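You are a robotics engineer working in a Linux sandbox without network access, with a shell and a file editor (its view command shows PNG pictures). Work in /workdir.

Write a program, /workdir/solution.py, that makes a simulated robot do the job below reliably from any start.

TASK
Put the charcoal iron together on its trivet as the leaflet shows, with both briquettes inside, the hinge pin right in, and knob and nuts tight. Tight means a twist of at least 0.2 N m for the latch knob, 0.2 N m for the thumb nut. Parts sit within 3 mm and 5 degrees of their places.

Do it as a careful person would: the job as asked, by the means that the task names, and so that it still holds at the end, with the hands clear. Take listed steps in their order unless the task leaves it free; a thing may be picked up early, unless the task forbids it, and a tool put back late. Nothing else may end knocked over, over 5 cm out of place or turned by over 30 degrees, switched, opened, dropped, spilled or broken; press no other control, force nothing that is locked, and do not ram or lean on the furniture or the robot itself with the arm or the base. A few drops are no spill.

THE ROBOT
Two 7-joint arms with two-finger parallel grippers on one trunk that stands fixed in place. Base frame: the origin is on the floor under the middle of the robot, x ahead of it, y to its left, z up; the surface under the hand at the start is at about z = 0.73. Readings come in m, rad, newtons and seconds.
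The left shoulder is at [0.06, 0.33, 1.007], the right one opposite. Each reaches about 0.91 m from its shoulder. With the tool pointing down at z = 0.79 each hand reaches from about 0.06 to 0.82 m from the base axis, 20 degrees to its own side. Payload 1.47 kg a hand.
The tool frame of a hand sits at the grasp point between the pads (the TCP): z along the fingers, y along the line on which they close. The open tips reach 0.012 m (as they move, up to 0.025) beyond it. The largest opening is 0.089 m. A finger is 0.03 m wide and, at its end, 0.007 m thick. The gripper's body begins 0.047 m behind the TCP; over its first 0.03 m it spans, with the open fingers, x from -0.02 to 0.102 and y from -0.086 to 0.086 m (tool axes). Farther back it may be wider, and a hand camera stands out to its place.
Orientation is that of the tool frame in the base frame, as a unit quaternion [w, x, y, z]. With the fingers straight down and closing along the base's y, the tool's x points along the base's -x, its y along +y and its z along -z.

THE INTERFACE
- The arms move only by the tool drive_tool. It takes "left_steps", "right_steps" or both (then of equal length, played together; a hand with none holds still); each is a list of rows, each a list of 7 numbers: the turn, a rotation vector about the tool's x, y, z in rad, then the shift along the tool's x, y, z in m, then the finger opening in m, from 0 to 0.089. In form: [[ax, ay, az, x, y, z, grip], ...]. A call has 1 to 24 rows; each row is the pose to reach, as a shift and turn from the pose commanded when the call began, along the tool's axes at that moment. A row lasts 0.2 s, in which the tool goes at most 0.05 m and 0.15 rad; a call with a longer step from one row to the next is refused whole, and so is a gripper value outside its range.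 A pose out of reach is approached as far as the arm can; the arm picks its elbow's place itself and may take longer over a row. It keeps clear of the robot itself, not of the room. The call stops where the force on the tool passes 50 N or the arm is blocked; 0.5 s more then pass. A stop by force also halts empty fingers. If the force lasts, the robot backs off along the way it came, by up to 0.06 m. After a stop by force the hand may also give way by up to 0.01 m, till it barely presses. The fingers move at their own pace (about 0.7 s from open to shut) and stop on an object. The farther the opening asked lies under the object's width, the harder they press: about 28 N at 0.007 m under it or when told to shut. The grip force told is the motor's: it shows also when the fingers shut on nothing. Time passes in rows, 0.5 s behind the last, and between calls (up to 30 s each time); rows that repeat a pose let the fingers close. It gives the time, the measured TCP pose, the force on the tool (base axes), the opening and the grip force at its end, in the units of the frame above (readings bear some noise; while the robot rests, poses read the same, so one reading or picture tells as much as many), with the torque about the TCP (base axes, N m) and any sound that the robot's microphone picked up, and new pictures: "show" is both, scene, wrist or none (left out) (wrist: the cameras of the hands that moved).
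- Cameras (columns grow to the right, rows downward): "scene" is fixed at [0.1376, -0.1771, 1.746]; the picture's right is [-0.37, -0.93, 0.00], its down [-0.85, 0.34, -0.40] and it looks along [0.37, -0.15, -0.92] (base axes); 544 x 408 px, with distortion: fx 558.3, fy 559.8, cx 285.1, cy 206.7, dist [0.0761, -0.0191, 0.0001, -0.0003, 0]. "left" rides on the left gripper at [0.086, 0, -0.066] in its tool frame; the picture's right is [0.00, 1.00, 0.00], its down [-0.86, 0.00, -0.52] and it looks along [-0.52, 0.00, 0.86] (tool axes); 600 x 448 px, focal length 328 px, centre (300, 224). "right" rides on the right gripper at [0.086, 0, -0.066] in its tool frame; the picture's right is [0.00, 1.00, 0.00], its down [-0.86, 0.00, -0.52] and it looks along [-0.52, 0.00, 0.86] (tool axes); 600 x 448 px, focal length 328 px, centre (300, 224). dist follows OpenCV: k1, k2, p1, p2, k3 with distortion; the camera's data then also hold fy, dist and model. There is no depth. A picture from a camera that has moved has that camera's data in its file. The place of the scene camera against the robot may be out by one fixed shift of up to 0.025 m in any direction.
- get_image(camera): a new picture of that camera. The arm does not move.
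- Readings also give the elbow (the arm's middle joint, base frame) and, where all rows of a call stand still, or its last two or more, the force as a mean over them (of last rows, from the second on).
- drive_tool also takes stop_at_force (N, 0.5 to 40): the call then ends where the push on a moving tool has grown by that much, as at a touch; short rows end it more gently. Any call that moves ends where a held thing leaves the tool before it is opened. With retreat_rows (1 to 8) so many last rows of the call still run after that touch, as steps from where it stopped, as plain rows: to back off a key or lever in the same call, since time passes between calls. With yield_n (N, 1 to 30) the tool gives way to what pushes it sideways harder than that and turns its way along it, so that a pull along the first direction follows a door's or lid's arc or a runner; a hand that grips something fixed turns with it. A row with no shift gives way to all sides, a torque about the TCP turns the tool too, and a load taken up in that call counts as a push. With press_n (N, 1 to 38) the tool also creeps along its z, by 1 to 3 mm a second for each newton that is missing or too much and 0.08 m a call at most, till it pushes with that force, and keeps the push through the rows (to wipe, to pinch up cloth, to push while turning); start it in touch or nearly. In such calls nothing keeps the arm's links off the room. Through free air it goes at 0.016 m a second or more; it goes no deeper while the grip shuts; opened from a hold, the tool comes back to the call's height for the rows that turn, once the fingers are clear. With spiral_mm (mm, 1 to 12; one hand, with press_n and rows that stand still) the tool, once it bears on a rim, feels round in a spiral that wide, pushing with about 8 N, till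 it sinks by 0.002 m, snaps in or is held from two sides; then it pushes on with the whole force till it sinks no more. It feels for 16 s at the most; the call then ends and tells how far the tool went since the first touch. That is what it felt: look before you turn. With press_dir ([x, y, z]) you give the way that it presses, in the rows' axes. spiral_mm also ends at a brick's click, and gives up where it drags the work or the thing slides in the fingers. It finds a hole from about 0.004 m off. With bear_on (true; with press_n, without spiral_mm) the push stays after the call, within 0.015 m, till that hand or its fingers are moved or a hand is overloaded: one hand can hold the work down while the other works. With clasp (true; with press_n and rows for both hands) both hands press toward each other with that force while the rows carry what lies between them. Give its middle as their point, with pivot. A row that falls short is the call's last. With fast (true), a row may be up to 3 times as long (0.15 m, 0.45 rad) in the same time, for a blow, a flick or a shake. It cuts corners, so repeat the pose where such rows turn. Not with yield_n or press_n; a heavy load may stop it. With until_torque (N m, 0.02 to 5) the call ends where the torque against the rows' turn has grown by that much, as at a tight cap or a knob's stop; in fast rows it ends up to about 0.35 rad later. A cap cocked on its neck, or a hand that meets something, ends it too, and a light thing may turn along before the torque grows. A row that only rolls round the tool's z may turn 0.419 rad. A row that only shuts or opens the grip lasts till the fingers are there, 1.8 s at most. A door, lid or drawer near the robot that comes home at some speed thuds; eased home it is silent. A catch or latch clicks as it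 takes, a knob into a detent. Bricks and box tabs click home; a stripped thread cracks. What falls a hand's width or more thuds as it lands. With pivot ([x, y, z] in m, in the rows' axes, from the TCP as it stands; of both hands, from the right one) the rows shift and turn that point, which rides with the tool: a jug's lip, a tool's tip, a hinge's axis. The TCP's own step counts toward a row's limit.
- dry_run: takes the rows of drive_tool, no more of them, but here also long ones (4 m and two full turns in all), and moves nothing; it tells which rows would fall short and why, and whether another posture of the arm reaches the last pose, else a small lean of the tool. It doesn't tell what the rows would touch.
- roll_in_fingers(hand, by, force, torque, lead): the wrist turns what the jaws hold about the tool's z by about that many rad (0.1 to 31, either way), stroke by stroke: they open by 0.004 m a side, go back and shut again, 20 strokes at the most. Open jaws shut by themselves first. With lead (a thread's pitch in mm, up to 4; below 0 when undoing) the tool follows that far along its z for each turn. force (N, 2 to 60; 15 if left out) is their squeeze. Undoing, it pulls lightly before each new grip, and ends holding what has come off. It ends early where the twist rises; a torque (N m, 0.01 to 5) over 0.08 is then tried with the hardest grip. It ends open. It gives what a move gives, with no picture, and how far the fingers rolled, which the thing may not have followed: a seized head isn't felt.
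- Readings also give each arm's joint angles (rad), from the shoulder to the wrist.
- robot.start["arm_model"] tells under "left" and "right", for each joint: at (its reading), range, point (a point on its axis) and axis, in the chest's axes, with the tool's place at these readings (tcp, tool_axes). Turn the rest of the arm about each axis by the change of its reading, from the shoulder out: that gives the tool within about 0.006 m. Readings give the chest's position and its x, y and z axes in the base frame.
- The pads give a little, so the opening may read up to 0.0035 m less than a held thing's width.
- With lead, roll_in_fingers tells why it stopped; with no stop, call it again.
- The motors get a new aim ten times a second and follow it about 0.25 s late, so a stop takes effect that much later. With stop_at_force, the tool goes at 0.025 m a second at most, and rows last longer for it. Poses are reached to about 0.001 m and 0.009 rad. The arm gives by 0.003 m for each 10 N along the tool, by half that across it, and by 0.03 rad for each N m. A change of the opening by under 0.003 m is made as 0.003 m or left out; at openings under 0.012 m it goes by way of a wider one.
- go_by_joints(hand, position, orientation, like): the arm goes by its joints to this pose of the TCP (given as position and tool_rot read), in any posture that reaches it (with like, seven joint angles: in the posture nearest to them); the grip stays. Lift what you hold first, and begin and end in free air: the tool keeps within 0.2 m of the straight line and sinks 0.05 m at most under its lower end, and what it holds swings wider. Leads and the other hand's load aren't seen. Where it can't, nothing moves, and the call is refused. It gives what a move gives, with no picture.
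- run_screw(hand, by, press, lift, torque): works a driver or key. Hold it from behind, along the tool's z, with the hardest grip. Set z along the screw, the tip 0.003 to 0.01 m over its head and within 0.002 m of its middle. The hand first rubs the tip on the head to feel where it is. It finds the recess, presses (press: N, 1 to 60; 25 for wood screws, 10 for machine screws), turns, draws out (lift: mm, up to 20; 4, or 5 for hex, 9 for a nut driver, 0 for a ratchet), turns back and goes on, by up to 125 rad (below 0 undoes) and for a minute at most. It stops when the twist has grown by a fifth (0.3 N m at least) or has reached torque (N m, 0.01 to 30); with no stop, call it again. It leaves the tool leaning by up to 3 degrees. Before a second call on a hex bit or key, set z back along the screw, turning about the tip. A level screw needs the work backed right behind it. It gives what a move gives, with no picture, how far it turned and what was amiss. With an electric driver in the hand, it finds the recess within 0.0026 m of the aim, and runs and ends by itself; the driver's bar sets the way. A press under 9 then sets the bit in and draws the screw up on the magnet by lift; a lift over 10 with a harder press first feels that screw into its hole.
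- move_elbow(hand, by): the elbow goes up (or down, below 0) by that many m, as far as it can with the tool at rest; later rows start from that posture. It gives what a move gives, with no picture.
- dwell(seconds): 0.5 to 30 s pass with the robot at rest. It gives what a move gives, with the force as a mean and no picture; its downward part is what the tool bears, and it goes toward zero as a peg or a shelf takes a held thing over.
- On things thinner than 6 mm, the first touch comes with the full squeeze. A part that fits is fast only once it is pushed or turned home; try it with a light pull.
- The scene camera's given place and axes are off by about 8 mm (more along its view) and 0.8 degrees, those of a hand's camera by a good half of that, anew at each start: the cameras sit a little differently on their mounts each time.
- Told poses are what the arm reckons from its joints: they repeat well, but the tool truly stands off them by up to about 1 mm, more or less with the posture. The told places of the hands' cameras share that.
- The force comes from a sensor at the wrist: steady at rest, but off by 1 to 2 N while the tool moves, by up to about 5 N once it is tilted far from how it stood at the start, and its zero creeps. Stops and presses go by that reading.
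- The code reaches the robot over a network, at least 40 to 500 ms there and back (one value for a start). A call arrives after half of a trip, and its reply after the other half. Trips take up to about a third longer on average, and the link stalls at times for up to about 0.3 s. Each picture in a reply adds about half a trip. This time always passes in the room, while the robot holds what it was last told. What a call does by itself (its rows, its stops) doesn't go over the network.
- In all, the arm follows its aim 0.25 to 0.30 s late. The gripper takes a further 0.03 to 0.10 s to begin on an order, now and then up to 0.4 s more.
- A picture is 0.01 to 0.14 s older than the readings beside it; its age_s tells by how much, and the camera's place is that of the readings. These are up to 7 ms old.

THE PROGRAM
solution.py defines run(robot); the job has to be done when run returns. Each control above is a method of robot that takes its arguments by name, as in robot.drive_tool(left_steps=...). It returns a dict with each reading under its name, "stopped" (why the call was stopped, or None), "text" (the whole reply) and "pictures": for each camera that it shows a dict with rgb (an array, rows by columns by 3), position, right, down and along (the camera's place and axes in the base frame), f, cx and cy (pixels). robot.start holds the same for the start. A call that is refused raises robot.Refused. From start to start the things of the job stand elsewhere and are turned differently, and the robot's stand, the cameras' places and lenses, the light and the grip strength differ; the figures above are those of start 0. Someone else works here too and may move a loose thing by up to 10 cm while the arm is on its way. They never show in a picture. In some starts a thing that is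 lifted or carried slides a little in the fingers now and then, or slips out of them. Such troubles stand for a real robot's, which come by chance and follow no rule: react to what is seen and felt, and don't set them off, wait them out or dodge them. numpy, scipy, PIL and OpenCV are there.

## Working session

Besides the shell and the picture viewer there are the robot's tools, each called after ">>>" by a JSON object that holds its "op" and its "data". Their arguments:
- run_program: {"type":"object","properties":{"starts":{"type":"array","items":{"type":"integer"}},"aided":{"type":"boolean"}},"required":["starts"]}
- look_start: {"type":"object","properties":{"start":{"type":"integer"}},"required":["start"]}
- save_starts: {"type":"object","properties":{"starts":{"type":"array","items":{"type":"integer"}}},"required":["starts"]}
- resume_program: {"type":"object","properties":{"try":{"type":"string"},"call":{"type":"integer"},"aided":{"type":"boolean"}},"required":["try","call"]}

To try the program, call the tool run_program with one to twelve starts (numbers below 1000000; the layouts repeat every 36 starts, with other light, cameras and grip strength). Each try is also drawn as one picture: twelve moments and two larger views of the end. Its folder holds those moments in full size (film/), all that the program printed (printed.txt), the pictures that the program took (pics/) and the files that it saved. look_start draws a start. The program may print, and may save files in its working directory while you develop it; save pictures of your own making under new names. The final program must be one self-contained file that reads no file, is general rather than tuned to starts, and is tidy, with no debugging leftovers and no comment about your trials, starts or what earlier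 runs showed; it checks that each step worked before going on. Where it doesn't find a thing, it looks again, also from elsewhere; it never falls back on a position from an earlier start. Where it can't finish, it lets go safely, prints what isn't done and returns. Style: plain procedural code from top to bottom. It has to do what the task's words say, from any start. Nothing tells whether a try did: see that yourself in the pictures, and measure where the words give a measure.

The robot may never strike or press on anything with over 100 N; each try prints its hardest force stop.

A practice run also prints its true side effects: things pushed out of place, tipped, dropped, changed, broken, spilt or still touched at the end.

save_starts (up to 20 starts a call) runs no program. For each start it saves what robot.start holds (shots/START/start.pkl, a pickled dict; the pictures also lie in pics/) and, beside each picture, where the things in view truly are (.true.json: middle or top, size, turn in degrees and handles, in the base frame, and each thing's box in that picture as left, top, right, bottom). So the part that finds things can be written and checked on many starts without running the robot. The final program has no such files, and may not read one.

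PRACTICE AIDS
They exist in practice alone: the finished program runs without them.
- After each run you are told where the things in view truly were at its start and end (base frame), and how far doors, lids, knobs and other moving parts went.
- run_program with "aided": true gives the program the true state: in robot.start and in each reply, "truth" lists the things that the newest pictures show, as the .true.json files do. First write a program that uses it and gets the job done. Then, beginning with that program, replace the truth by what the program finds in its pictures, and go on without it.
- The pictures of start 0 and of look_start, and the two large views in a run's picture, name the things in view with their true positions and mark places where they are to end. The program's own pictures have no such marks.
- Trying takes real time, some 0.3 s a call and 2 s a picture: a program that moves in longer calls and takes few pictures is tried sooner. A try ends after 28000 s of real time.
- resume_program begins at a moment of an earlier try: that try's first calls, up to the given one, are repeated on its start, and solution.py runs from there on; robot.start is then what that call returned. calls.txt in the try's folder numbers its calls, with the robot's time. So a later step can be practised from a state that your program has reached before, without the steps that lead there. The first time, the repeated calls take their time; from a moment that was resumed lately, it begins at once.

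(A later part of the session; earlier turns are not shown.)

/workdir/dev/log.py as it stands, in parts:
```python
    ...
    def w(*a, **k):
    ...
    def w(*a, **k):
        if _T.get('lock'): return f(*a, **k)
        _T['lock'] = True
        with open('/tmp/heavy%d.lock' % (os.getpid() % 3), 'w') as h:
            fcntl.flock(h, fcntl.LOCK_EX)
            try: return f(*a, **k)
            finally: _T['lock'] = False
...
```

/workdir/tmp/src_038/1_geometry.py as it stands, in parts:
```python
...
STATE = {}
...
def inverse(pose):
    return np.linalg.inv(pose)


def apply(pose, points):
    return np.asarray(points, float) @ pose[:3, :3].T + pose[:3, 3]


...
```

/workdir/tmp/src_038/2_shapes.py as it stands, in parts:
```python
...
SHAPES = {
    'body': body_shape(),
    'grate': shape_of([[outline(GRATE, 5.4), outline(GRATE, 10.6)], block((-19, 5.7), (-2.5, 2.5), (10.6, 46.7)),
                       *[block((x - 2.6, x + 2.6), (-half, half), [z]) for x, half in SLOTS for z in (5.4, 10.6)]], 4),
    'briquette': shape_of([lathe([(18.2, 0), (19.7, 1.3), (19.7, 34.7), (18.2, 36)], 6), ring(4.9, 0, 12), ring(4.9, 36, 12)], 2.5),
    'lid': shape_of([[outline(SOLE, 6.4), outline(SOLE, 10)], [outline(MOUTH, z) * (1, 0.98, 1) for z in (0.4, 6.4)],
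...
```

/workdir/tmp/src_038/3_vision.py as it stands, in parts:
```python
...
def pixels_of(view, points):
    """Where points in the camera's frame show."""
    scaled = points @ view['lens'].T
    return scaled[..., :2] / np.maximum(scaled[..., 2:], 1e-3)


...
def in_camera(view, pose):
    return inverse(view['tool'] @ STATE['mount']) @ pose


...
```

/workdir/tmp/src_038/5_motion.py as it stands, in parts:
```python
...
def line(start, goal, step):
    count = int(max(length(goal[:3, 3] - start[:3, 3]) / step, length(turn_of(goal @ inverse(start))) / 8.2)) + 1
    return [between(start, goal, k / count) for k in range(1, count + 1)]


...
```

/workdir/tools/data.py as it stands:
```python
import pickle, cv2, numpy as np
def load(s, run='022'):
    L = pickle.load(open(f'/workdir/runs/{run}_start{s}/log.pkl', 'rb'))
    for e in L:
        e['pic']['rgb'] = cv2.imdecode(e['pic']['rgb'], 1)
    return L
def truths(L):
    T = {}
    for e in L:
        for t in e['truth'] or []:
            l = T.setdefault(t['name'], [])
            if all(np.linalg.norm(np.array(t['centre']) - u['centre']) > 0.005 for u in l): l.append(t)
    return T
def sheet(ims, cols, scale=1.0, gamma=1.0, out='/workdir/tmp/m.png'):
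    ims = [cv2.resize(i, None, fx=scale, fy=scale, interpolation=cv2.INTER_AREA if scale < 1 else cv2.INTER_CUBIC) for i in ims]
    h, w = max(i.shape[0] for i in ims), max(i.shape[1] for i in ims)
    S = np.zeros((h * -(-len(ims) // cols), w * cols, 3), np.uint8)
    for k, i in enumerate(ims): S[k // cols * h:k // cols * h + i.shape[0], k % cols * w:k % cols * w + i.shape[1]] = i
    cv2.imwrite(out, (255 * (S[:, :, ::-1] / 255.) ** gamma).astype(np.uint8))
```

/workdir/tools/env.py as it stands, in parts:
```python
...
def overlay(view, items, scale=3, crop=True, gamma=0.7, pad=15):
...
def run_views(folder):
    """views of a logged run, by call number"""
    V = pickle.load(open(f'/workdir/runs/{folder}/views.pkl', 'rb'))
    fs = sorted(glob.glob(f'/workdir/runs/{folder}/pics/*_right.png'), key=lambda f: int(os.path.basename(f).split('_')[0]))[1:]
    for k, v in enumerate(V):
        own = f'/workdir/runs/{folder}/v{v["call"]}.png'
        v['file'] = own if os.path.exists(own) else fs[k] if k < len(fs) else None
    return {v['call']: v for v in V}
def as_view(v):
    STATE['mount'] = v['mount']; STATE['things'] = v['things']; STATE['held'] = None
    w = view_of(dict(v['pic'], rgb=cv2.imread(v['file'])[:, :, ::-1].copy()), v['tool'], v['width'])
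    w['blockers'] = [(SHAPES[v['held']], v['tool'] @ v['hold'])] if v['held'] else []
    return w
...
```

```bash
cd /workdir && sed -n '/==== 3/,$p' runs/038_start37/trace.txt | cut -c1-200 | head -120
```

```text
 126   235 carry_out ==== 3 lid
 126   235 plan_grip -> lid tool [ 665.9 -214.4  767.4] y265.2 t0.0 w30 hold [75.9  0.  38.9] lean 0.0 side 0.0
 130   242 sight -> [ 671.5 -139.3  728.4] y-94.5 t0.0 s0.45 err [-0.4  0.5 -1.6] dy0.5 truetilt 0
 133   246 sight -> [ 671.7 -139.2  728.3] y-94.6 t0.0 s0.55 err [-0.3  0.6 -1.6] dy0.4 truetilt 0
 135   250 sight -> [ 671.7 -139.   728.4] y-94.7 t0.0 s0.51 err [-0.4  0.8 -1.6] dy0.3 truetilt 0
 139   258 pick_up -> w12.0 hold [75.8  0.  38.8] lean 0.0 side 0.0
 140   259 measure_hold -> [69.6  0.3 37.8] lean 1.5 side 0.1 s0.51 err [-1.1 -7.6 -2.7] dy-0.2 truetilt 0
 140   259 set_down start
 140   259 DROP lid [ 671.7 -145.1  827.4] y-95.1 t1.6
 142   262 set_down SETBACK it slipped out of the fingers
 142   262 search for lid
 177   330 ELBOW now 42
 194   352 search -> lid [ 672.5 -138.8  728.5] y-95.2 t0.0 s0.65 err [ 0.5  0.1 -1.5] dy-0.2 truetilt 0 lacking: 
 194   352 plan_grip -> lid tool [ 665.6 -214.4  767.4] y264.8 t0.0 w30 hold [75.9  0.  38.9] lean 0.0 side 0.0
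 197   361 sight -> [ 671.8 -139.3  728.4] y-95.2 t0.0 s0.45 err [-0.1 -0.4 -1.6] dy-0.2 truetilt 0
 200   365 sight -> [ 672.2 -139.3  728.3] y-95.3 t0.0 s0.44 err [ 0.1 -0.5 -1.7] dy-0.3 truetilt 0
 202   369 sight -> [ 672.1 -139.3  728.3] y-95.2 t0.0 s0.47 err [ 0.1 -0.4 -1.7] dy-0.2 truetilt 0
 206   377 pick_up -> w12.0 hold [76.1  0.  38.7] lean 0.0 side 0.0
 207   378 measure_hold -> [76.   0.1 39. ] lean -0.2 side -0.1 s0.43 err [ 0.4  0.  -1.7] dy-0.2 truetilt 0
 211   384 measure_hold -> [76.   0.1 38.9] lean -0.2 side -0.1 s0.52 err [-0.2  0.5 -1.8] dy0.1 truetilt 1
 211   384 sight_iron -> body [ 509.8 -155.3  745.3] y-90.2 t0.0 s0.84 err [-0.5  0.2 -1.3] dy-0.2 truetilt 0
 214   388 sight_iron -> body [ 509.8 -155.2  745.3] y-90.2 t0.0 s0.74 err [-0.5  0.3 -1.2] dy-0.2 truetilt 0
 214   388 measure_hold -> [68.2  0.2 37.1] lean 2.2 side -0.0 s0.73 err [-0.2 -9.8 -3.6] dy-0.3 truetilt 1
 215   389 measure_hold -> [68.2  0.2 37.1] lean 2.1 side 0.0 s0.75 err [-0.1 -9.8 -3.6] dy-0.3 truetilt 1
 215   389 set_down start
 220   402 feel -> 7.8 F [-0.3 -0.2 -5.2]
 221   403 let_go F [-0.2 -0.3 -5.3] T -0.01
 223   406 plan_grip -> lid tool [518.1   1.  767.2] y180.0 t0.0 w30 hold [75.9  0.  38.9] lean 0.0 side 0.0
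 225   409 sight -> [595.9   2.2 724.4] y-179.4 t1.0 s0.38 err [-7.  -1.6 -6.3] dy0.6 truetilt 0
 228   414 sight -> [595.9   1.4 730.2] y179.6 t2.5 s0.55 err [-8.8  0.2 -3.7] dy-0.4 truetilt 0
 230   417 sight -> [596.    1.3 730.4] y179.6 t2.5 s0.42 err [-8.7  0.2 -3.4] dy-0.4 truetilt 0
 235   426 pick_up -> w12.0 hold [76.1  0.  39.1] lean 0.0 side 0.0
 236   427 measure_hold -> [76.2  0.  40. ] lean -0.7 side 0.0 s0.39 err [-7.5  1.1 -2.7] dy-0.4 truetilt 0
 240   435 measure_hold -> [76.2 -0.  39.8] lean -0.6 side 0.0 s0.46 err [-0.4 -7.6 -2.1] dy-0.3 truetilt 2
 240   435 sight_iron -> body [ 509.8 -155.3  745.2] y-90.0 t0.0 s0.59 err [-0.3  0.2 -1.3] dy-0.0 truetilt 0
 243   439 sight_iron -> body [ 509.8 -155.5  745.2] y-90.0 t0.0 s0.43 err [-0.3  0.  -1.3] dy-0.0 truetilt 0
 243   439 measure_hold -> [76.2  0.1 40. ] lean -0.6 side 0.1 s0.50 err [-0.3 -7.8 -2.7] dy0.2 truetilt 2
 309   516 work_in -> short 1.7 calls 66 moved [ 1.6 -0.5 -3.1]
 310   516 measure_hold -> [74.4  0.1 48.4] lean -2.5 side 0.3 s0.60 err [-0.2 -7.4 -2.5] dy0.2 truetilt 4
 314   522 measure_hold -> [74.4  0.2 48.3] lean -2.6 side 0.5 s0.66 err [ 0.4 -7.3 -2.8] dy-0.3 truetilt 2
 314   522 sight_iron -> body [ 510.  -154.6  744.9] y-90.2 t0.0 s1.09 err [-0.3 -0.1 -1.6] dy-0.2 truetilt 0
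 317   526 sight_iron -> body [ 510.  -154.6  744.9] y-90.2 t0.0 s0.98 err [-0.3 -0.1 -1.6] dy-0.2 truetilt 0
 317   526 measure_hold -> [74.4  0.2 48.5] lean -2.5 side 0.6 s0.73 err [ 0.5 -8.  -2.5] dy-0.2 truetilt 2
 383   604 work_in -> short 5.6 calls 66 moved [ 1.4 -1.  -0.1]
 384   605 measure_hold -> [74.5  0.  54.7] lean -3.3 side 0.8 s0.71 err [ 0.5 -6.9 -2.3] dy0.1 truetilt 3
 388   611 measure_hold -> [74.4  0.  54.7] lean -3.4 side 0.9 s0.68 err [ 0.5 -7.3 -2.3] dy-0.3 truetilt 2
 388   611 sight_iron -> body [ 509.9 -154.5  745. ] y-90.2 t0.0 s1.08 err [-0.5 -0.  -1.5] dy-0.2 truetilt 0
 391   615 sight_iron -> body [ 509.9 -154.6  744.9] y-90.2 t0.0 s1.00 err [-0.5 -0.1 -1.5] dy-0.2 truetilt 0
 391   615 measure_hold -> [74.4  0.  54.8] lean -3.4 side 0.8 s0.62 err [-0.  -7.4 -3.2] dy-0.3 truetilt 2
 457   695 work_in -> short 1.6 calls 66 moved [ 1.4 -0.2 -4.2]
 458   696 measure_hold -> [72.1 -0.4 61.7] lean -5.3 side 0.8 s0.47 err [-0.4 -7.3 -2.3] dy-0.2 truetilt 4
 462   701 measure_hold -> [72.1 -0.4 61.8] lean -5.6 side 0.7 s0.50 err [-0.4 -6.6 -2.4] dy-0.2 truetilt 2
 462   701 sight_iron -> body [ 510.  -154.2  744.6] y-90.1 t0.0 s1.07 err [-0.1  0.3 -1.9] dy-0.1 truetilt 0
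 465   706 sight_iron -> body [ 510.  -154.2  744.6] y-90.1 t0.0 s1.01 err [-0.1  0.3 -1.9] dy-0.1 truetilt 0
 465   706 measure_hold -> [72.1 -0.4 61.9] lean -5.5 side 0.7 s0.50 err [-0.6 -6.7 -2.7] dy-0.3 truetilt 2
 509   768 work_in -> short 0.0 calls 44 moved [-1.5 -1.7 -7.4]
 536   798 work_in -> short 15.1 calls 27 moved [0.3 0.5 0.4]
 538   801 feel -> 15.5 F [-0.2 -0.8 -5.2]
 538   801 lower -> 10.5
 539   802 measure_hold -> [68.6 -0.5 63.5] lean -6.4 side 0.9 s0.61 err [  0.  -10.1  -3.1] dy-0.1 truetilt 4
 543   807 measure_hold -> [68.2  0.5 63.7] lean -6.6 side 0.7 s0.52 err [  0.6 -10.8  -3.6] dy-0.3 truetilt 4
 543   807 sight_iron -> body [ 509.7 -153.9  745. ] y-90.1 t0.0 s0.83 err [-0.4  0.6 -1.5] dy-0.1 truetilt 0
 546   812 sight_iron -> body [ 509.7 -153.9  745. ] y-90.1 t0.0 s0.79 err [-0.4  0.6 -1.5] dy-0.1 truetilt 0
 546   812 measure_hold -> [68.1  0.4 64.2] lean -6.9 side 0.8 s0.56 err [  0.7 -10.6  -3.6] dy-0.2 truetilt 4
 547   813 measure_hold -> [68.1  0.4 64.3] lean -7.0 side 0.8 s0.59 err [  0.7 -10.5  -3.6] dy-0.2 truetilt 4
 547   813 set_down start
 554   828 feel -> 6.6 F [ 0.1 -0.5 -4.5]
 555   830 let_go F [ 0.  -0.4 -4.9] T 0.01
 557   833 plan_grip -> lid tool [518.9  -2.  767.2] y210.0 t0.0 w30 hold [75.9  0.  38.9] lean 0.0 side 0.0
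 559   836 sight -> [584.7  40.1 728.3] y-148.3 t1.5 s0.38 err [-5.2 -4.3 -3.2] dy1.7 truetilt 1
 562   840 sight -> [586.   39.2 731.8] y-149.7 t3.2 s0.55 err [-7.3 -4.3 -3.9] dy0.3 truetilt 1
 564   844 sight -> [586.1  39.2 731.5] y-149.7 t2.9 s0.48 err [-7.  -4.  -3.6] dy0.3 truetilt 1
 568   851 pick_up -> w12.0 hold [76.   0.  39.1] lean 0.0 side 0.0
 569   852 measure_hold -> [76.2  0.3 39.7] lean -0.4 side 0.1 s0.57 err [-6.9 -4.3 -2.7] dy-0.3 truetilt 1
 574   861 measure_hold -> [76.1  0.2 39.7] lean -0.6 side 0.1 s0.58 err [-0.1 -7.6 -2. ] dy-0.0 truetilt 2
 574   861 sight_iron -> body [ 509.6 -154.3  745.2] y-90.0 t0.0 s0.50 err [-0.4  0.2 -1.3] dy-0.0 truetilt 0
 577   865 sight_iron -> body [ 509.6 -154.3  745.2] y-90.1 t0.0 s0.48 err [-0.5  0.2 -1.3] dy-0.1 truetilt 0
 577   865 measure_hold -> [76.7  0.2 40. ] lean -0.6 side 0.1 s0.63 err [ 0.4 -7.2 -3. ] dy-0.1 truetilt 2
 643   954 work_in -> short 1.0 calls 66 moved [ 1.8 -1.6 -4.7]
 644   955 measure_hold -> [76.  -0.  40.8] lean -1.1 side 0.0 s0.52 err [-0.8 -7.5 -2.4] dy0.1 truetilt 2
 648   961 measure_hold -> [76.1 -0.  40.7] lean -1.2 side 0.0 s0.49 err [-0.3 -7.1 -2.2] dy-0.3 truetilt 2
 648   961 sight_iron -> body [ 509.6 -154.   745.2] y-90.1 t0.0 s0.69 err [-0.4  0.5 -1.3] dy-0.1 truetilt 0
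 651   965 sight_iron -> body [ 509.6 -154.1  745.2] y-90.0 t0.0 s0.58 err [-0.4  0.4 -1.3] dy-0.0 truetilt 0
 651   965 measure_hold -> [74.9 -0.2 40.6] lean -0.9 side -0.0 s0.50 err [-0.  -8.7 -3.3] dy-0.1 truetilt 2
 717  1053 work_in -> short 1.4 calls 66 moved [ 0.9 -0.7 -4.3]
 718  1054 measure_hold -> [76.  -0.1 41.1] lean -1.3 side 0.0 s0.53 err [-0.5 -7.7 -2.9] dy-0.1 truetilt 2
 722  1059 measure_hold -> [76.  -0.  41.1] lean -1.5 side 0.0 s0.52 err [-0.5 -7.4 -2.2] dy0.1 truetilt 2
 722  1059 sight_iron -> body [ 510.  -154.3  745.2] y-90.2 t0.0 s0.81 err [-0.2  0.2 -1.2] dy-0.2 truetilt 0
 725  1063 sight_iron -> body [ 510.  -154.4  745.2] y-90.2 t0.0 s0.72 err [-0.2  0.1 -1.3] dy-0.2 truetilt 0
 725  1063 measure_hold -> [76.5  0.1 41.3] lean -1.4 side 0.1 s0.48 err [-0.7 -7.4 -3.2] dy-0.3 truetilt 2
 766  1121 work_in -> short 0.0 calls 41 moved [ 0.8 -0.4 -7.3]
 793  1150 work_in -> short 16.4 calls 27 moved [ 0.9 -0.5 -0.2]
 795  1152 feel -> 16.5 F [-0.1 -0.4 -5.7]
 795  1152 lower -> 11.5
 796  1153 measure_hold -> [76.3  0.2 42.6] lean -2.3 side 0.2 s0.57 err [-0.  -6.8 -3.1] dy0.4 truetilt 3
 800  1158 measure_hold -> [76.3  0.2 42.5] lean -2.4 side 0.3 s0.53 err [ 0.1 -7.3 -2.8] dy-0.3 truetilt 2
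 800  1158 sight_iron -> body [ 510.  -154.   745.1] y-90.2 t0.0 s1.02 err [-0.3  0.5 -1.3] dy-0.2 truetilt 0
 803  1162 sight_iron -> body [ 510.  -154.   745.1] y-90.2 t0.0 s0.95 err [-0.3  0.5 -1.3] dy-0.2 truetilt 0
 803  1162 measure_hold -> [76.3  0.2 42.6] lean -2.4 side 0.2 s0.60 err [-0.3 -6.4 -2.2] dy-0.3 truetilt 2
 869  1253 work_in -> short 1.7 calls 66 moved [ 1.3 -1.8 -3.8]
 870  1254 measure_hold -> [75.8 -0.  43.2] lean -2.6 side 0.2 s0.57 err [-0.2 -7.6 -2.9] dy-0.2 truetilt 2
 874  1260 measure_hold -> [75.8  0.1 43. ] lean -2.7 side 0.3 s0.54 err [ 0.3 -7.3 -2.8] dy-0.3 truetilt 2
 874  1260 sight_iron -> body [ 510.1 -154.2  744.8] y-90.1 t0.0 s1.04 err [-0.   0.3 -1.7] dy-0.1 truetilt 0
 877  1264 sight_iron -> body [ 510.1 -154.1  744.8] y-90.1 t0.0 s0.95 err [ 0.   0.4 -1.7] dy-0.1 truetilt 0
 877  1264 measure_hold -> [75.8  0.1 43.1] lean -2.6 side 0.3 s0.61 err [ 0.4 -7.5 -3.2] dy-0.1 truetilt 2
 943  1353 work_in -> short 1.3 calls 66 moved [ 1.7 -1.4 -4.7]
 943  1353 set_down start
 948  1366 feel -> 9.8 F [-0.2 -0.3 -4.9]
 949  1367 let_go F [ 0.2 -0.3 -5.3] T 0.01
 953  1374 withdraw -> FINAL grate [ 0.   0.5 -2.2] dy-0.1 truetilt 0 briquette [-0.9 -0.1 -2.2] dy-0.1 truetilt 0 briquette [-0.  -0.1 -2.2] dy-0.1 truetilt 0
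 953  1374 END cpu 69
```

```bash
cd /workdir && cat tools/env.py && head -20 runs/038_start37/trace.txt | cut -c1-220
```

```text
import sys, pickle, time; sys.path.insert(0, '/workdir/tools')
from data import *
import glob
for f in sorted(glob.glob('/workdir/src/*.py')): exec(compile(open(f).read(), f, 'exec'))
np.set_printoptions(suppress=True, linewidth=170, precision=2)
NOMINAL = GIVEN_MOUNT; STATE['mount'] = NOMINAL.copy()
NAMES = {'charcoal iron body': 'body', 'iron lid': 'lid', 'fire grate': 'grate', 'charcoal briquette': 'briquette', 'wooden handle': 'handle', 'hinge pin': 'pin', 'latch knob': 'knob', 'thumb nut': 'nut', 'handle pillar': 'pillar'}
MID = dict(body=(87.5, 0, 44.5), lid=(87.5, 0, 53), grate=(0, 0, 24), briquette=(0, 0, 18), handle=(0, 0, 13), pin=(14.5, 0, 0), knob=(0, 0, 15.5), nut=(0, 0, 7), pillar=(0, 0, 28))
def true_pose(t):
    n = NAMES[t['name']]
    return moved(*(np.array(t['centre']) * 1000)) @ turned(z=t['yaw'] + dict(pin=90, knob=30).get(n, 0)) @ moved(*(-np.array(MID[n])))
def mkview(e, camrot=True):
    tp, tR = e['pose']; T = np.eye(4); T[:3, :3] = tR; T[:3, 3] = np.array(tp) * 1000
    p = e['pic']
    if camrot: T[:3, :3] = np.array([p['right'], p['down'], p['along']]).T @ NOMINAL[:3, :3].T
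    T = pose_of(T[:3, 3], turn_of(T))
    v = view_of(p, T, e['w'] * 1000); v['tag'] = e.get('tag'); v['blockers'] = []; return v
def overlay(view, items, scale=3, crop=True, gamma=0.7, pad=15):
    im = cv2.resize((255 * (view['rgb'] / 255.) ** gamma).astype(np.uint8), None, fx=scale, fy=scale, interpolation=cv2.INTER_CUBIC); allp = []
    for shape, cam in items:
        f, px, n = sighted(shape, view, cam); allp.append(px)
        for p in px: cv2.circle(im, tuple(np.rint(((p + 0.5) * scale - 0.5) * 4).astype(int)), 3, (0, 255, 0), -1, cv2.LINE_AA, 2)
    allp = np.vstack(allp)
    if crop and len(allp):
        a, b = np.maximum(allp.min(0) - pad, 0).astype(int) * scale, (allp.max(0) + pad).astype(int) * scale
        im = im[a[1]:b[1], a[0]:b[0]]
    return im
def incam(view, pose): return inverse(view['tool'] @ STATE['mount']) @ pose
import os, json
def run_views(folder):
    """views of a logged run, by call number"""
    V = pickle.load(open(f'/workdir/runs/{folder}/views.pkl', 'rb'))
    fs = sorted(glob.glob(f'/workdir/runs/{folder}/pics/*_right.png'), key=lambda f: int(os.path.basename(f).split('_')[0]))[1:]
    for k, v in enumerate(V):
        own = f'/workdir/runs/{folder}/v{v["call"]}.png'
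        v['file'] = own if os.path.exists(own) else fs[k] if k < len(fs) else None
    return {v['call']: v for v in V}
def as_view(v):
    STATE['mount'] = v['mount']; STATE['things'] = v['things']; STATE['held'] = None
    w = view_of(dict(v['pic'], rgb=cv2.imread(v['file'])[:, :, ::-1].copy()), v['tool'], v['width'])
    w['blockers'] = [(SHAPES[v['held']], v['tool'] @ v['hold'])] if v['held'] else []
    return w
def truth_of(v, name):
    return [true_pose(t) for t in v['truth'] if NAMES.get(t['name']) == name]
  39    75 take_stock -> table 728.3 side -604 clar 0.96 mount [2.3 2.3 7.8] [-0.1  0.2  0.3]
      body [ 509.8 -154.8  745.3] y-89.9 t0.0 0.96
      trivet [ 509.8 -154.8  745.3] y-89.9 t0.0 0.00
      grate [632.4 -18.  728.8] y-87.6 t0.0 1.04
      handle [ 545.3 -582.3  728.4] y177.6 t0.0 0.98
      board [ 515.  -464.4  727.8] y0.1 t0.0 0.96
      lid [ 672.3 -138.8  728.5] y-94.8 t0.0 0.66
      pillar [ 360.8 -347.7  727.9] y3.4 t0.0 0.99
      nut [ 630.2 -398.   728. ] y0.9 t0.0 0.98
      knob [ 504.  -433.8  735.9] y27.5 t0.0 0.93
      nut [ 726.  -408.   727.8] y-0.7 t0.0 0.92
      pillar [ 362.3 -203.3  728.5] y3.4 t0.0 0.91
      briquette [ 376.8 -105.1  728.7] y-1.5 t0.0 0.86
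      briquette [366.3  24.1 728.7] y-1.4 t0.0 0.84
      pin [ 523.2 -519.6  743.7] y-0.6 t0.0 0.70
  39    75 carry_out ==== 0 grate
  39    75 plan_grip -> grate tool [632.1 -11.4 779.4] y272.4 t0.0 w24 hold [-6.6  0.  50.6] lean 0.0 side 0.0
  43    94 sight -> [632.1 -18.1 728.7] y-87.5 t0.0 s0.78 err [ 0.1 -0.1 -1.3] dy0.5 truetilt 0
  46    98 sight -> [631.8 -18.1 728.7] y-87.6 t0.0 s1.05 err [-0.2 -0.1 -1.3] dy0.4 truetilt 0
  48   102 sight -> [631.9 -18.1 728.6] y-87.6 t0.0 s0.78 err [-0.1 -0.1 -1.4] dy0.4 truetilt 0
```

```bash
cd /workdir && cat > tmp/o1.py <<'E'
exec(open('tools/env.py').read())
V = run_views('038_start37')
print([c for c in V if 125 < c < 260])
ims=[]
for c in (140, 214):
    v = V[c]; w = as_view(v); w['blockers']=[]
    good = np.array(V[211]['hold']); bad = np.array(V[215]['hold'])
    for h in (None, good, bad):
        if h is None:
            im = cv2.resize((255*(w['rgb']/255.)**0.7).astype(np.uint8), None, fx=1, fy=1)
        else:
            im = overlay(w, [(SHAPES['lid'], inverse(STATE['mount']) @ h)], scale=1, crop=False)
        ims.append(im)
cv2.imwrite('tmp/o.png', np.vstack([np.hstack(ims[:3]), np.hstack(ims[3:])])[:, :, ::-1])
E
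python3 tmp/o1.py
```

```text
[130, 133, 135, 140, 146, 149, 152, 154, 156, 158, 163, 166, 169, 172, 174, 179, 183, 186, 188, 190, 192, 194, 197, 200, 202, 207, 209, 211, 214, 215, 225, 228, 230, 236, 238, 240, 243]
```

View /workdir/tmp/o.png

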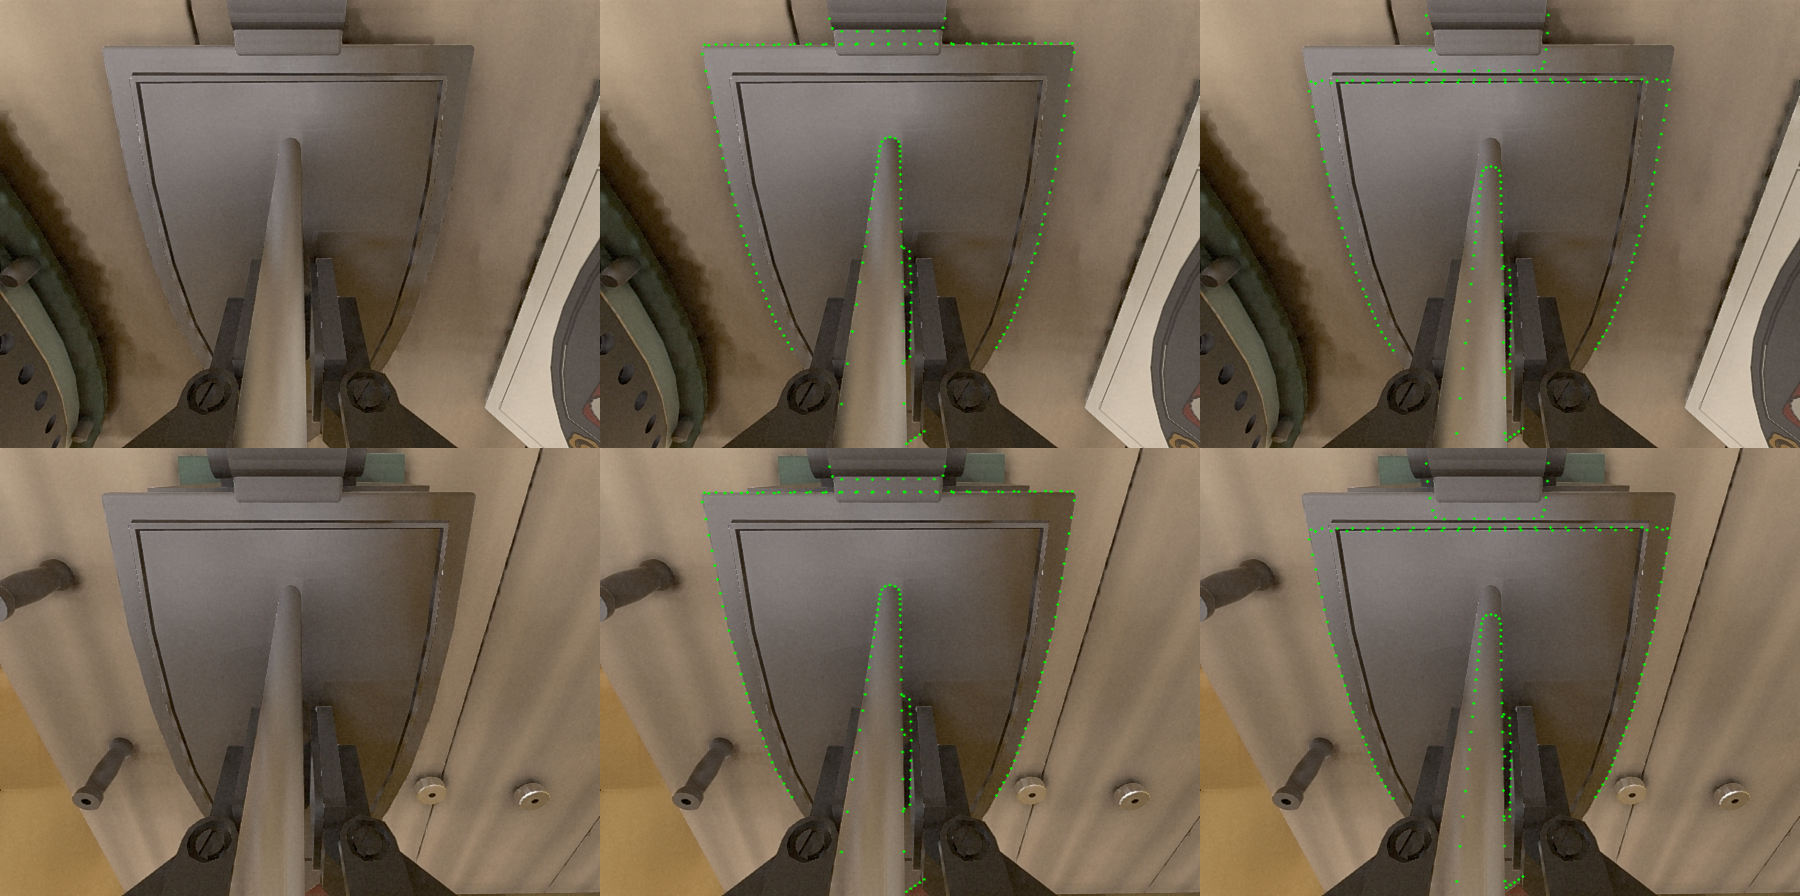

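```bash
cd /workdir && cat > tmp/o2.py <<'E'
exec(open('tools/env.py').read())
V = run_views('038_start37')
def rect(w, pose_cam, z, S=6):
    xs = np.arange(-25*S, 200*S)/S; ys = np.arange(-55*S, 55*S)/S
    X, Y = np.meshgrid(xs, ys)
    px = pixels_of(w, apply(pose_cam, np.dstack([X, Y, 0*X+z]).reshape(-1,3))).reshape(*X.shape, 2).astype(np.float32)
    im = cv2.remap((255*(w['rgb']/255.)**0.7).astype(np.uint8), px, None, cv2.INTER_CUBIC)
    for x in range(-20, 200, 10):
        cv2.line(im, ((x+25)*S, 0), ((x+25)*S, 10), (255,0,0), 1); cv2.putText(im, str(x), ((x+25)*S-8, 24), 0, 0.4, (255,0,0))
        for y in range(-50, 51, 10): cv2.circle(im, ((x+25)*S, (y+55)*S), 1, (255,0,0), -1)
    return im
v = V[209]; w = as_view(v)
a = rect(w, inverse(STATE['mount']) @ V[211]['hold'], 11)
v = V[197]; w = as_view(v)
P = [t for t in V[202]['things'] if t['name']=='lid'][0]['pose']
b = rect(w, in_camera(w, P), 11)
cv2.imwrite('tmp/o.png', np.vstack([a,b])[:, :, ::-1])
E
python3 tmp/o2.py
```

```text
(no output)
```

View /workdir/tmp/o.png

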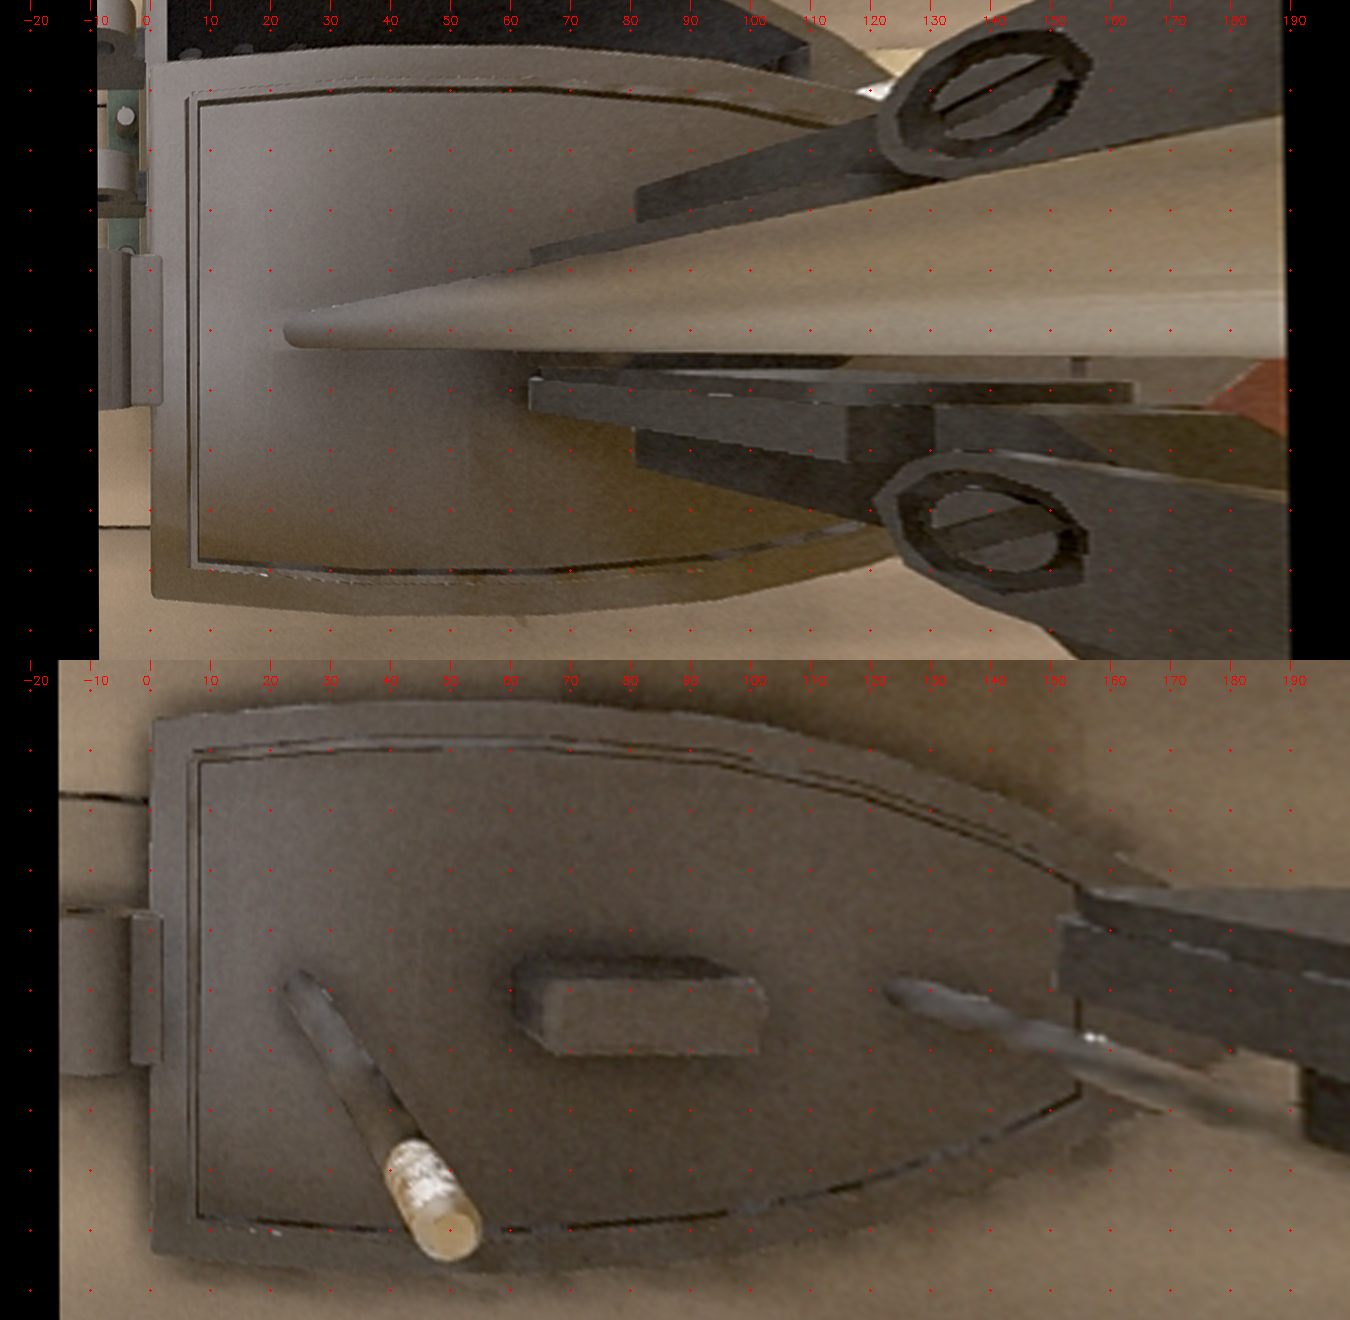

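```bash
cd /workdir && sed -n '/==== 5/,$p' runs/038_start42/trace.txt | cut -c1-200 | head -50; cat tools/shapefit.py
```

```text
 323   588 carry_out ==== 5 knob
 323   588 plan_grip -> knob tool [ 404.  -536.5  765.3] y156.8 t0.0 w40 hold [ 0.  -0.  29.9] lean 0.0 side -0.0
 325   594 sight -> [ 403.5 -536.   735.7] y66.5 t0.0 s0.84 err [-1.5 -0.  -1.8] dy-0.5 truetilt 0
 327   597 sight -> [ 403.9 -535.9  736.1] y66.9 t0.0 s0.76 err [-1.1  0.1 -1.4] dy-0.1 truetilt 0
 329   600 sight -> [ 404.  -535.8  736. ] y67.1 t0.0 s0.64 err [-1.   0.2 -1.5] dy0.1 truetilt 0
 333   608 pick_up -> w26.5 hold [ 0.3  0.  30.1] lean 0.0 side 0.0
 334   608 measure_hold -> [ 0.4 -0.1 30. ] lean -0.1 side 0.0 s0.59 err [-0.7  0.2 -2. ] dy-0.0 truetilt 0
 334   608 DROP knob [ 404.2 -535.9  800.3] y67.0 t0.2
 336   612 search for knob
 348   627 search -> knob [ 420.7 -546.6  754.3] y-166.7 t117.0 s0.45 err [-0.8  0.5 -2.7] dy-29.7 truetilt 123 lacking: 
 348   627 plan_grip -> knob tool [ 431.7 -543.4  773.1] y163.8 t33.3 w40 hold [ 1.  -0.  21.9] lean -90.0 side -0.0
 351   646 sight -> [ 417.8 -547.   755.8] y-171.3 t126.6 s0.47 err [-6.  -1.  -3.4] dy25.7 truetilt 123
 354   650 sight -> [ 420.3 -546.4  756.8] y-168.6 t120.3 s0.61 err [-2.1 -0.1 -1. ] dy28.4 truetilt 123
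 354   650 plan_grip -> knob tool [ 430.7 -554.6  770. ] y147.1 t7.0 w40 hold [-14.2   0.   12.2] lean -125.0 side -0.0
 357   656 sight -> [ 421.4 -546.3  757.2] y-168.8 t120.2 s0.45 err [-1.   0.  -0.6] dy28.2 truetilt 123
 359   658 sight -> [ 421.7 -546.2  757.4] y-169.6 t121.0 s0.26 err [-0.9 -0.1 -0.5] dy27.4 truetilt 123
 361   662 sight -> [ 422.4 -546.3  758. ] y-172.5 t123.7 s0.35 err [-0.7 -0.1 -0.6] dy24.5 truetilt 123
 365   669 pick_up -> w26.5 hold [-14.6   0.   12.5] lean -125.0 side -0.0
 366   670 measure_hold -> [-15.5   0.1  15.1] lean -119.6 side -0.3 s0.63 err [-0.1  0.2 -1.5] dy29.4 truetilt 122
 366   670 set_down start
 372   691 feel -> 6.6 F [ 0.1 -0.1  0.3]
 373   692 let_go F [ 0.1 -0.3  0.3] T -0.02
 375   695 plan_grip -> knob tool [459.8 -85.2 758.5] y150.6 t55.0 w40 hold [-0.3  0.  30.1] lean 35.0 side 0.0
 376   697 ELBOW now 57
 382   708 sight -> [488.1 -97.7 738.6] y74.3 t86.9 s0.62 err [ 1.7 -2.9 -3.5] dy-16.7 truetilt 90
 385   713 sight -> [487.  -96.4 741.1] y69.7 t88.0 s0.51 err [ 0.6 -1.8 -1.4] dy-21.3 truetilt 90
 385   713 plan_grip -> knob tool [472.1 -80.3 762.4] y151.1 t55.0 w40 hold [-5.3  0.  30.1] lean 35.0 side 0.0
 388   717 sight -> [486.8 -96.6 741.2] y71.6 t87.6 s0.49 err [ 0.4 -1.7 -1.2] dy-19.4 truetilt 90
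 391   722 sight -> [486.8 -96.6 741. ] y71.4 t87.7 s0.57 err [ 0.4 -1.8 -1.3] dy-19.6 truetilt 90
 393   726 sight -> [486.8 -96.4 741.4] y67.8 t88.4 s0.53 err [ 0.4 -1.7 -1.2] dy-23.2 truetilt 90
 398   734 pick_up -> w26.5 hold [-5.7  0.  31.2] lean 35.0 side 0.0
 399   735 measure_hold -> [-6.7  0.4 31. ] lean 35.5 side -0.1 s0.43 err [-0.2 -3.  -2.9] dy-26.1 truetilt 90
 399   735 set_down start
 402   742 ASTRAY [-1.1  0.1  9.6] [0.3 0.2 0. ] [  30.5   36.9    3.2   52.5  174.8  -94.5 -120.1]
 404   744 set_down SETBACK it found no way there; nothing moved
 405   744 measure_hold -> [-7.2  0.3 31.1] lean 34.6 side 0.0 s0.61 err [-2.3  0.6 -3.4] dy-7.8 truetilt 38
 405   744 set_down start
 407   752 ASTRAY [19.   0.2 49.8] [0.1 0.1 0.1] [   7.1   45.6   34.2   54.5  175.   -94.6 -115.3]
 409   754 set_down SETBACK it found no way there; nothing moved
 410   755 measure_hold -> [-7.1  0.2 31.1] lean 35.0 side 0.0 s0.59 err [-3.   1.  -2.6] dy-0.2 truetilt 16
 410   755 set_down start
 412   763 ASTRAY [15.1  0.5 39.3] [-0.1 -0.3 -0. ] [   2.6   44.4   42.1   57.8  171.4  -95.  -112.6]
 413   764 ASTRAY [ 4.2 -4.7  5.2] [0.2 0.3 0. ] [  -3.8   35.6   45.    66.8  174.9  -94.8 -112.9]
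 414   764 set_down SETBACK it found no way there; nothing moved
 415   765 measure_hold -> [-5.9  0.2 30.6] lean 37.4 side -0.0 s0.69 err [-2.9  0.5 -2.2] dy-0.3 truetilt 16
 415   765 set_down start
 417   772 ASTRAY [19.   0.6 44.7] [ 0.1  0.1 -0.1] [   3.8   44.6   38.    57.6  174.9  -94.7 -115. ]
 418   772 ASTRAY [ 15.9 -16.5  17.2] [ 0.5  0.1 -0.1] [  -0.8   38.8   41.1   63.7  176.3  -94.5 -114.8]
 419   772 set_down SETBACK it found no way there; nothing moved
 420   773 measure_hold -> [-5.7  0.2 30.6] lean 37.9 side -0.1 s0.68 err [-3.1  1.  -2.3] dy-0.1 truetilt 14
exec(open('/workdir/tools/env.py').read())
def gather(name, runs, per=2):
    """held views (first ones after a pick) and groups of pick views with the true pose"""
    H, G = [], []
    for run in runs:
        V = run_views(run); ks = sorted(V)
        for i, k in enumerate(ks):
            v = V[k]
            if v['held'] == name and V[ks[i - 1]]['held'] is None and 'pick_up' in V[ks[i - 1]]['stack']:
                for j in ks[i:i + per]:
                    if V[j]['held'] == name:
                        w = as_view(V[j]); w['blockers'] = []; w['tool'] = np.eye(4); H.append((w, v['mount'], v['hold']))
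                ws = [as_view(V[j]) for j in ks[i - 3:i]]
                t = min((t for t in V[ks[i - 1]]['things'] if t['name'] == name), key=lambda t: length(t['pose'][:3, 3] - ws[-1]['tool'][:3, 3]))
                G.append((ws, v['mount'], t['pose'], min(truth_of(V[ks[i - 1]], name), key=lambda P: length(P[:3, 3] - t['pose'][:3, 3]))))
    return H, G
def evaluate(name, shape, H, G, show=None):
    SHAPES[name] = shape; a, b, d, e = [], [], [], []
    for w, m, h in H:
        STATE['mount'] = m
        f = fit(name, h, [w], (1.5, 0.2, 1.5, 0.1, 3, 0.3), sweeps=(1, .4), rounds=3); a.append(support(name, f, [w]))
        d.append([*(apply(f, GRIPS[name]['at']) - apply(h, GRIPS[name]['at'])), turn_of(f @ inverse(h))[1]])
    for ws, m, P, T in G:
        STATE['mount'] = m
        f = fit(name, P, ws, (1, 1, 1, .01, .01, 1), sweeps=(1,), rounds=3); b.append(support(name, f, ws)); e.append(f[:3, 3] - T[:3, 3])
    if show is not None: print(show, 'held %.2f' % np.mean(a), np.mean(d, 0), np.std(d, 0), 'table %.2f' % np.mean(b), np.mean(e, 0), flush=True)
    return np.mean(a) + np.mean(b)
def descend(name, mk, p, steps, H, G, scales=(1, .5)):
    p = np.array(p, float); best = evaluate(name, mk(*p), H, G, p)
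    for sc in scales:
        for k, st in enumerate(steps):
            for sg in (1, -1):
                while st:
                    q = p.copy(); q[k] += sg * st * sc; e = evaluate(name, mk(*q), H, G)
                    if e <= best + 0.003: break
                    p, best = q, e
        evaluate(name, mk(*p), H, G, p)
    return p
```

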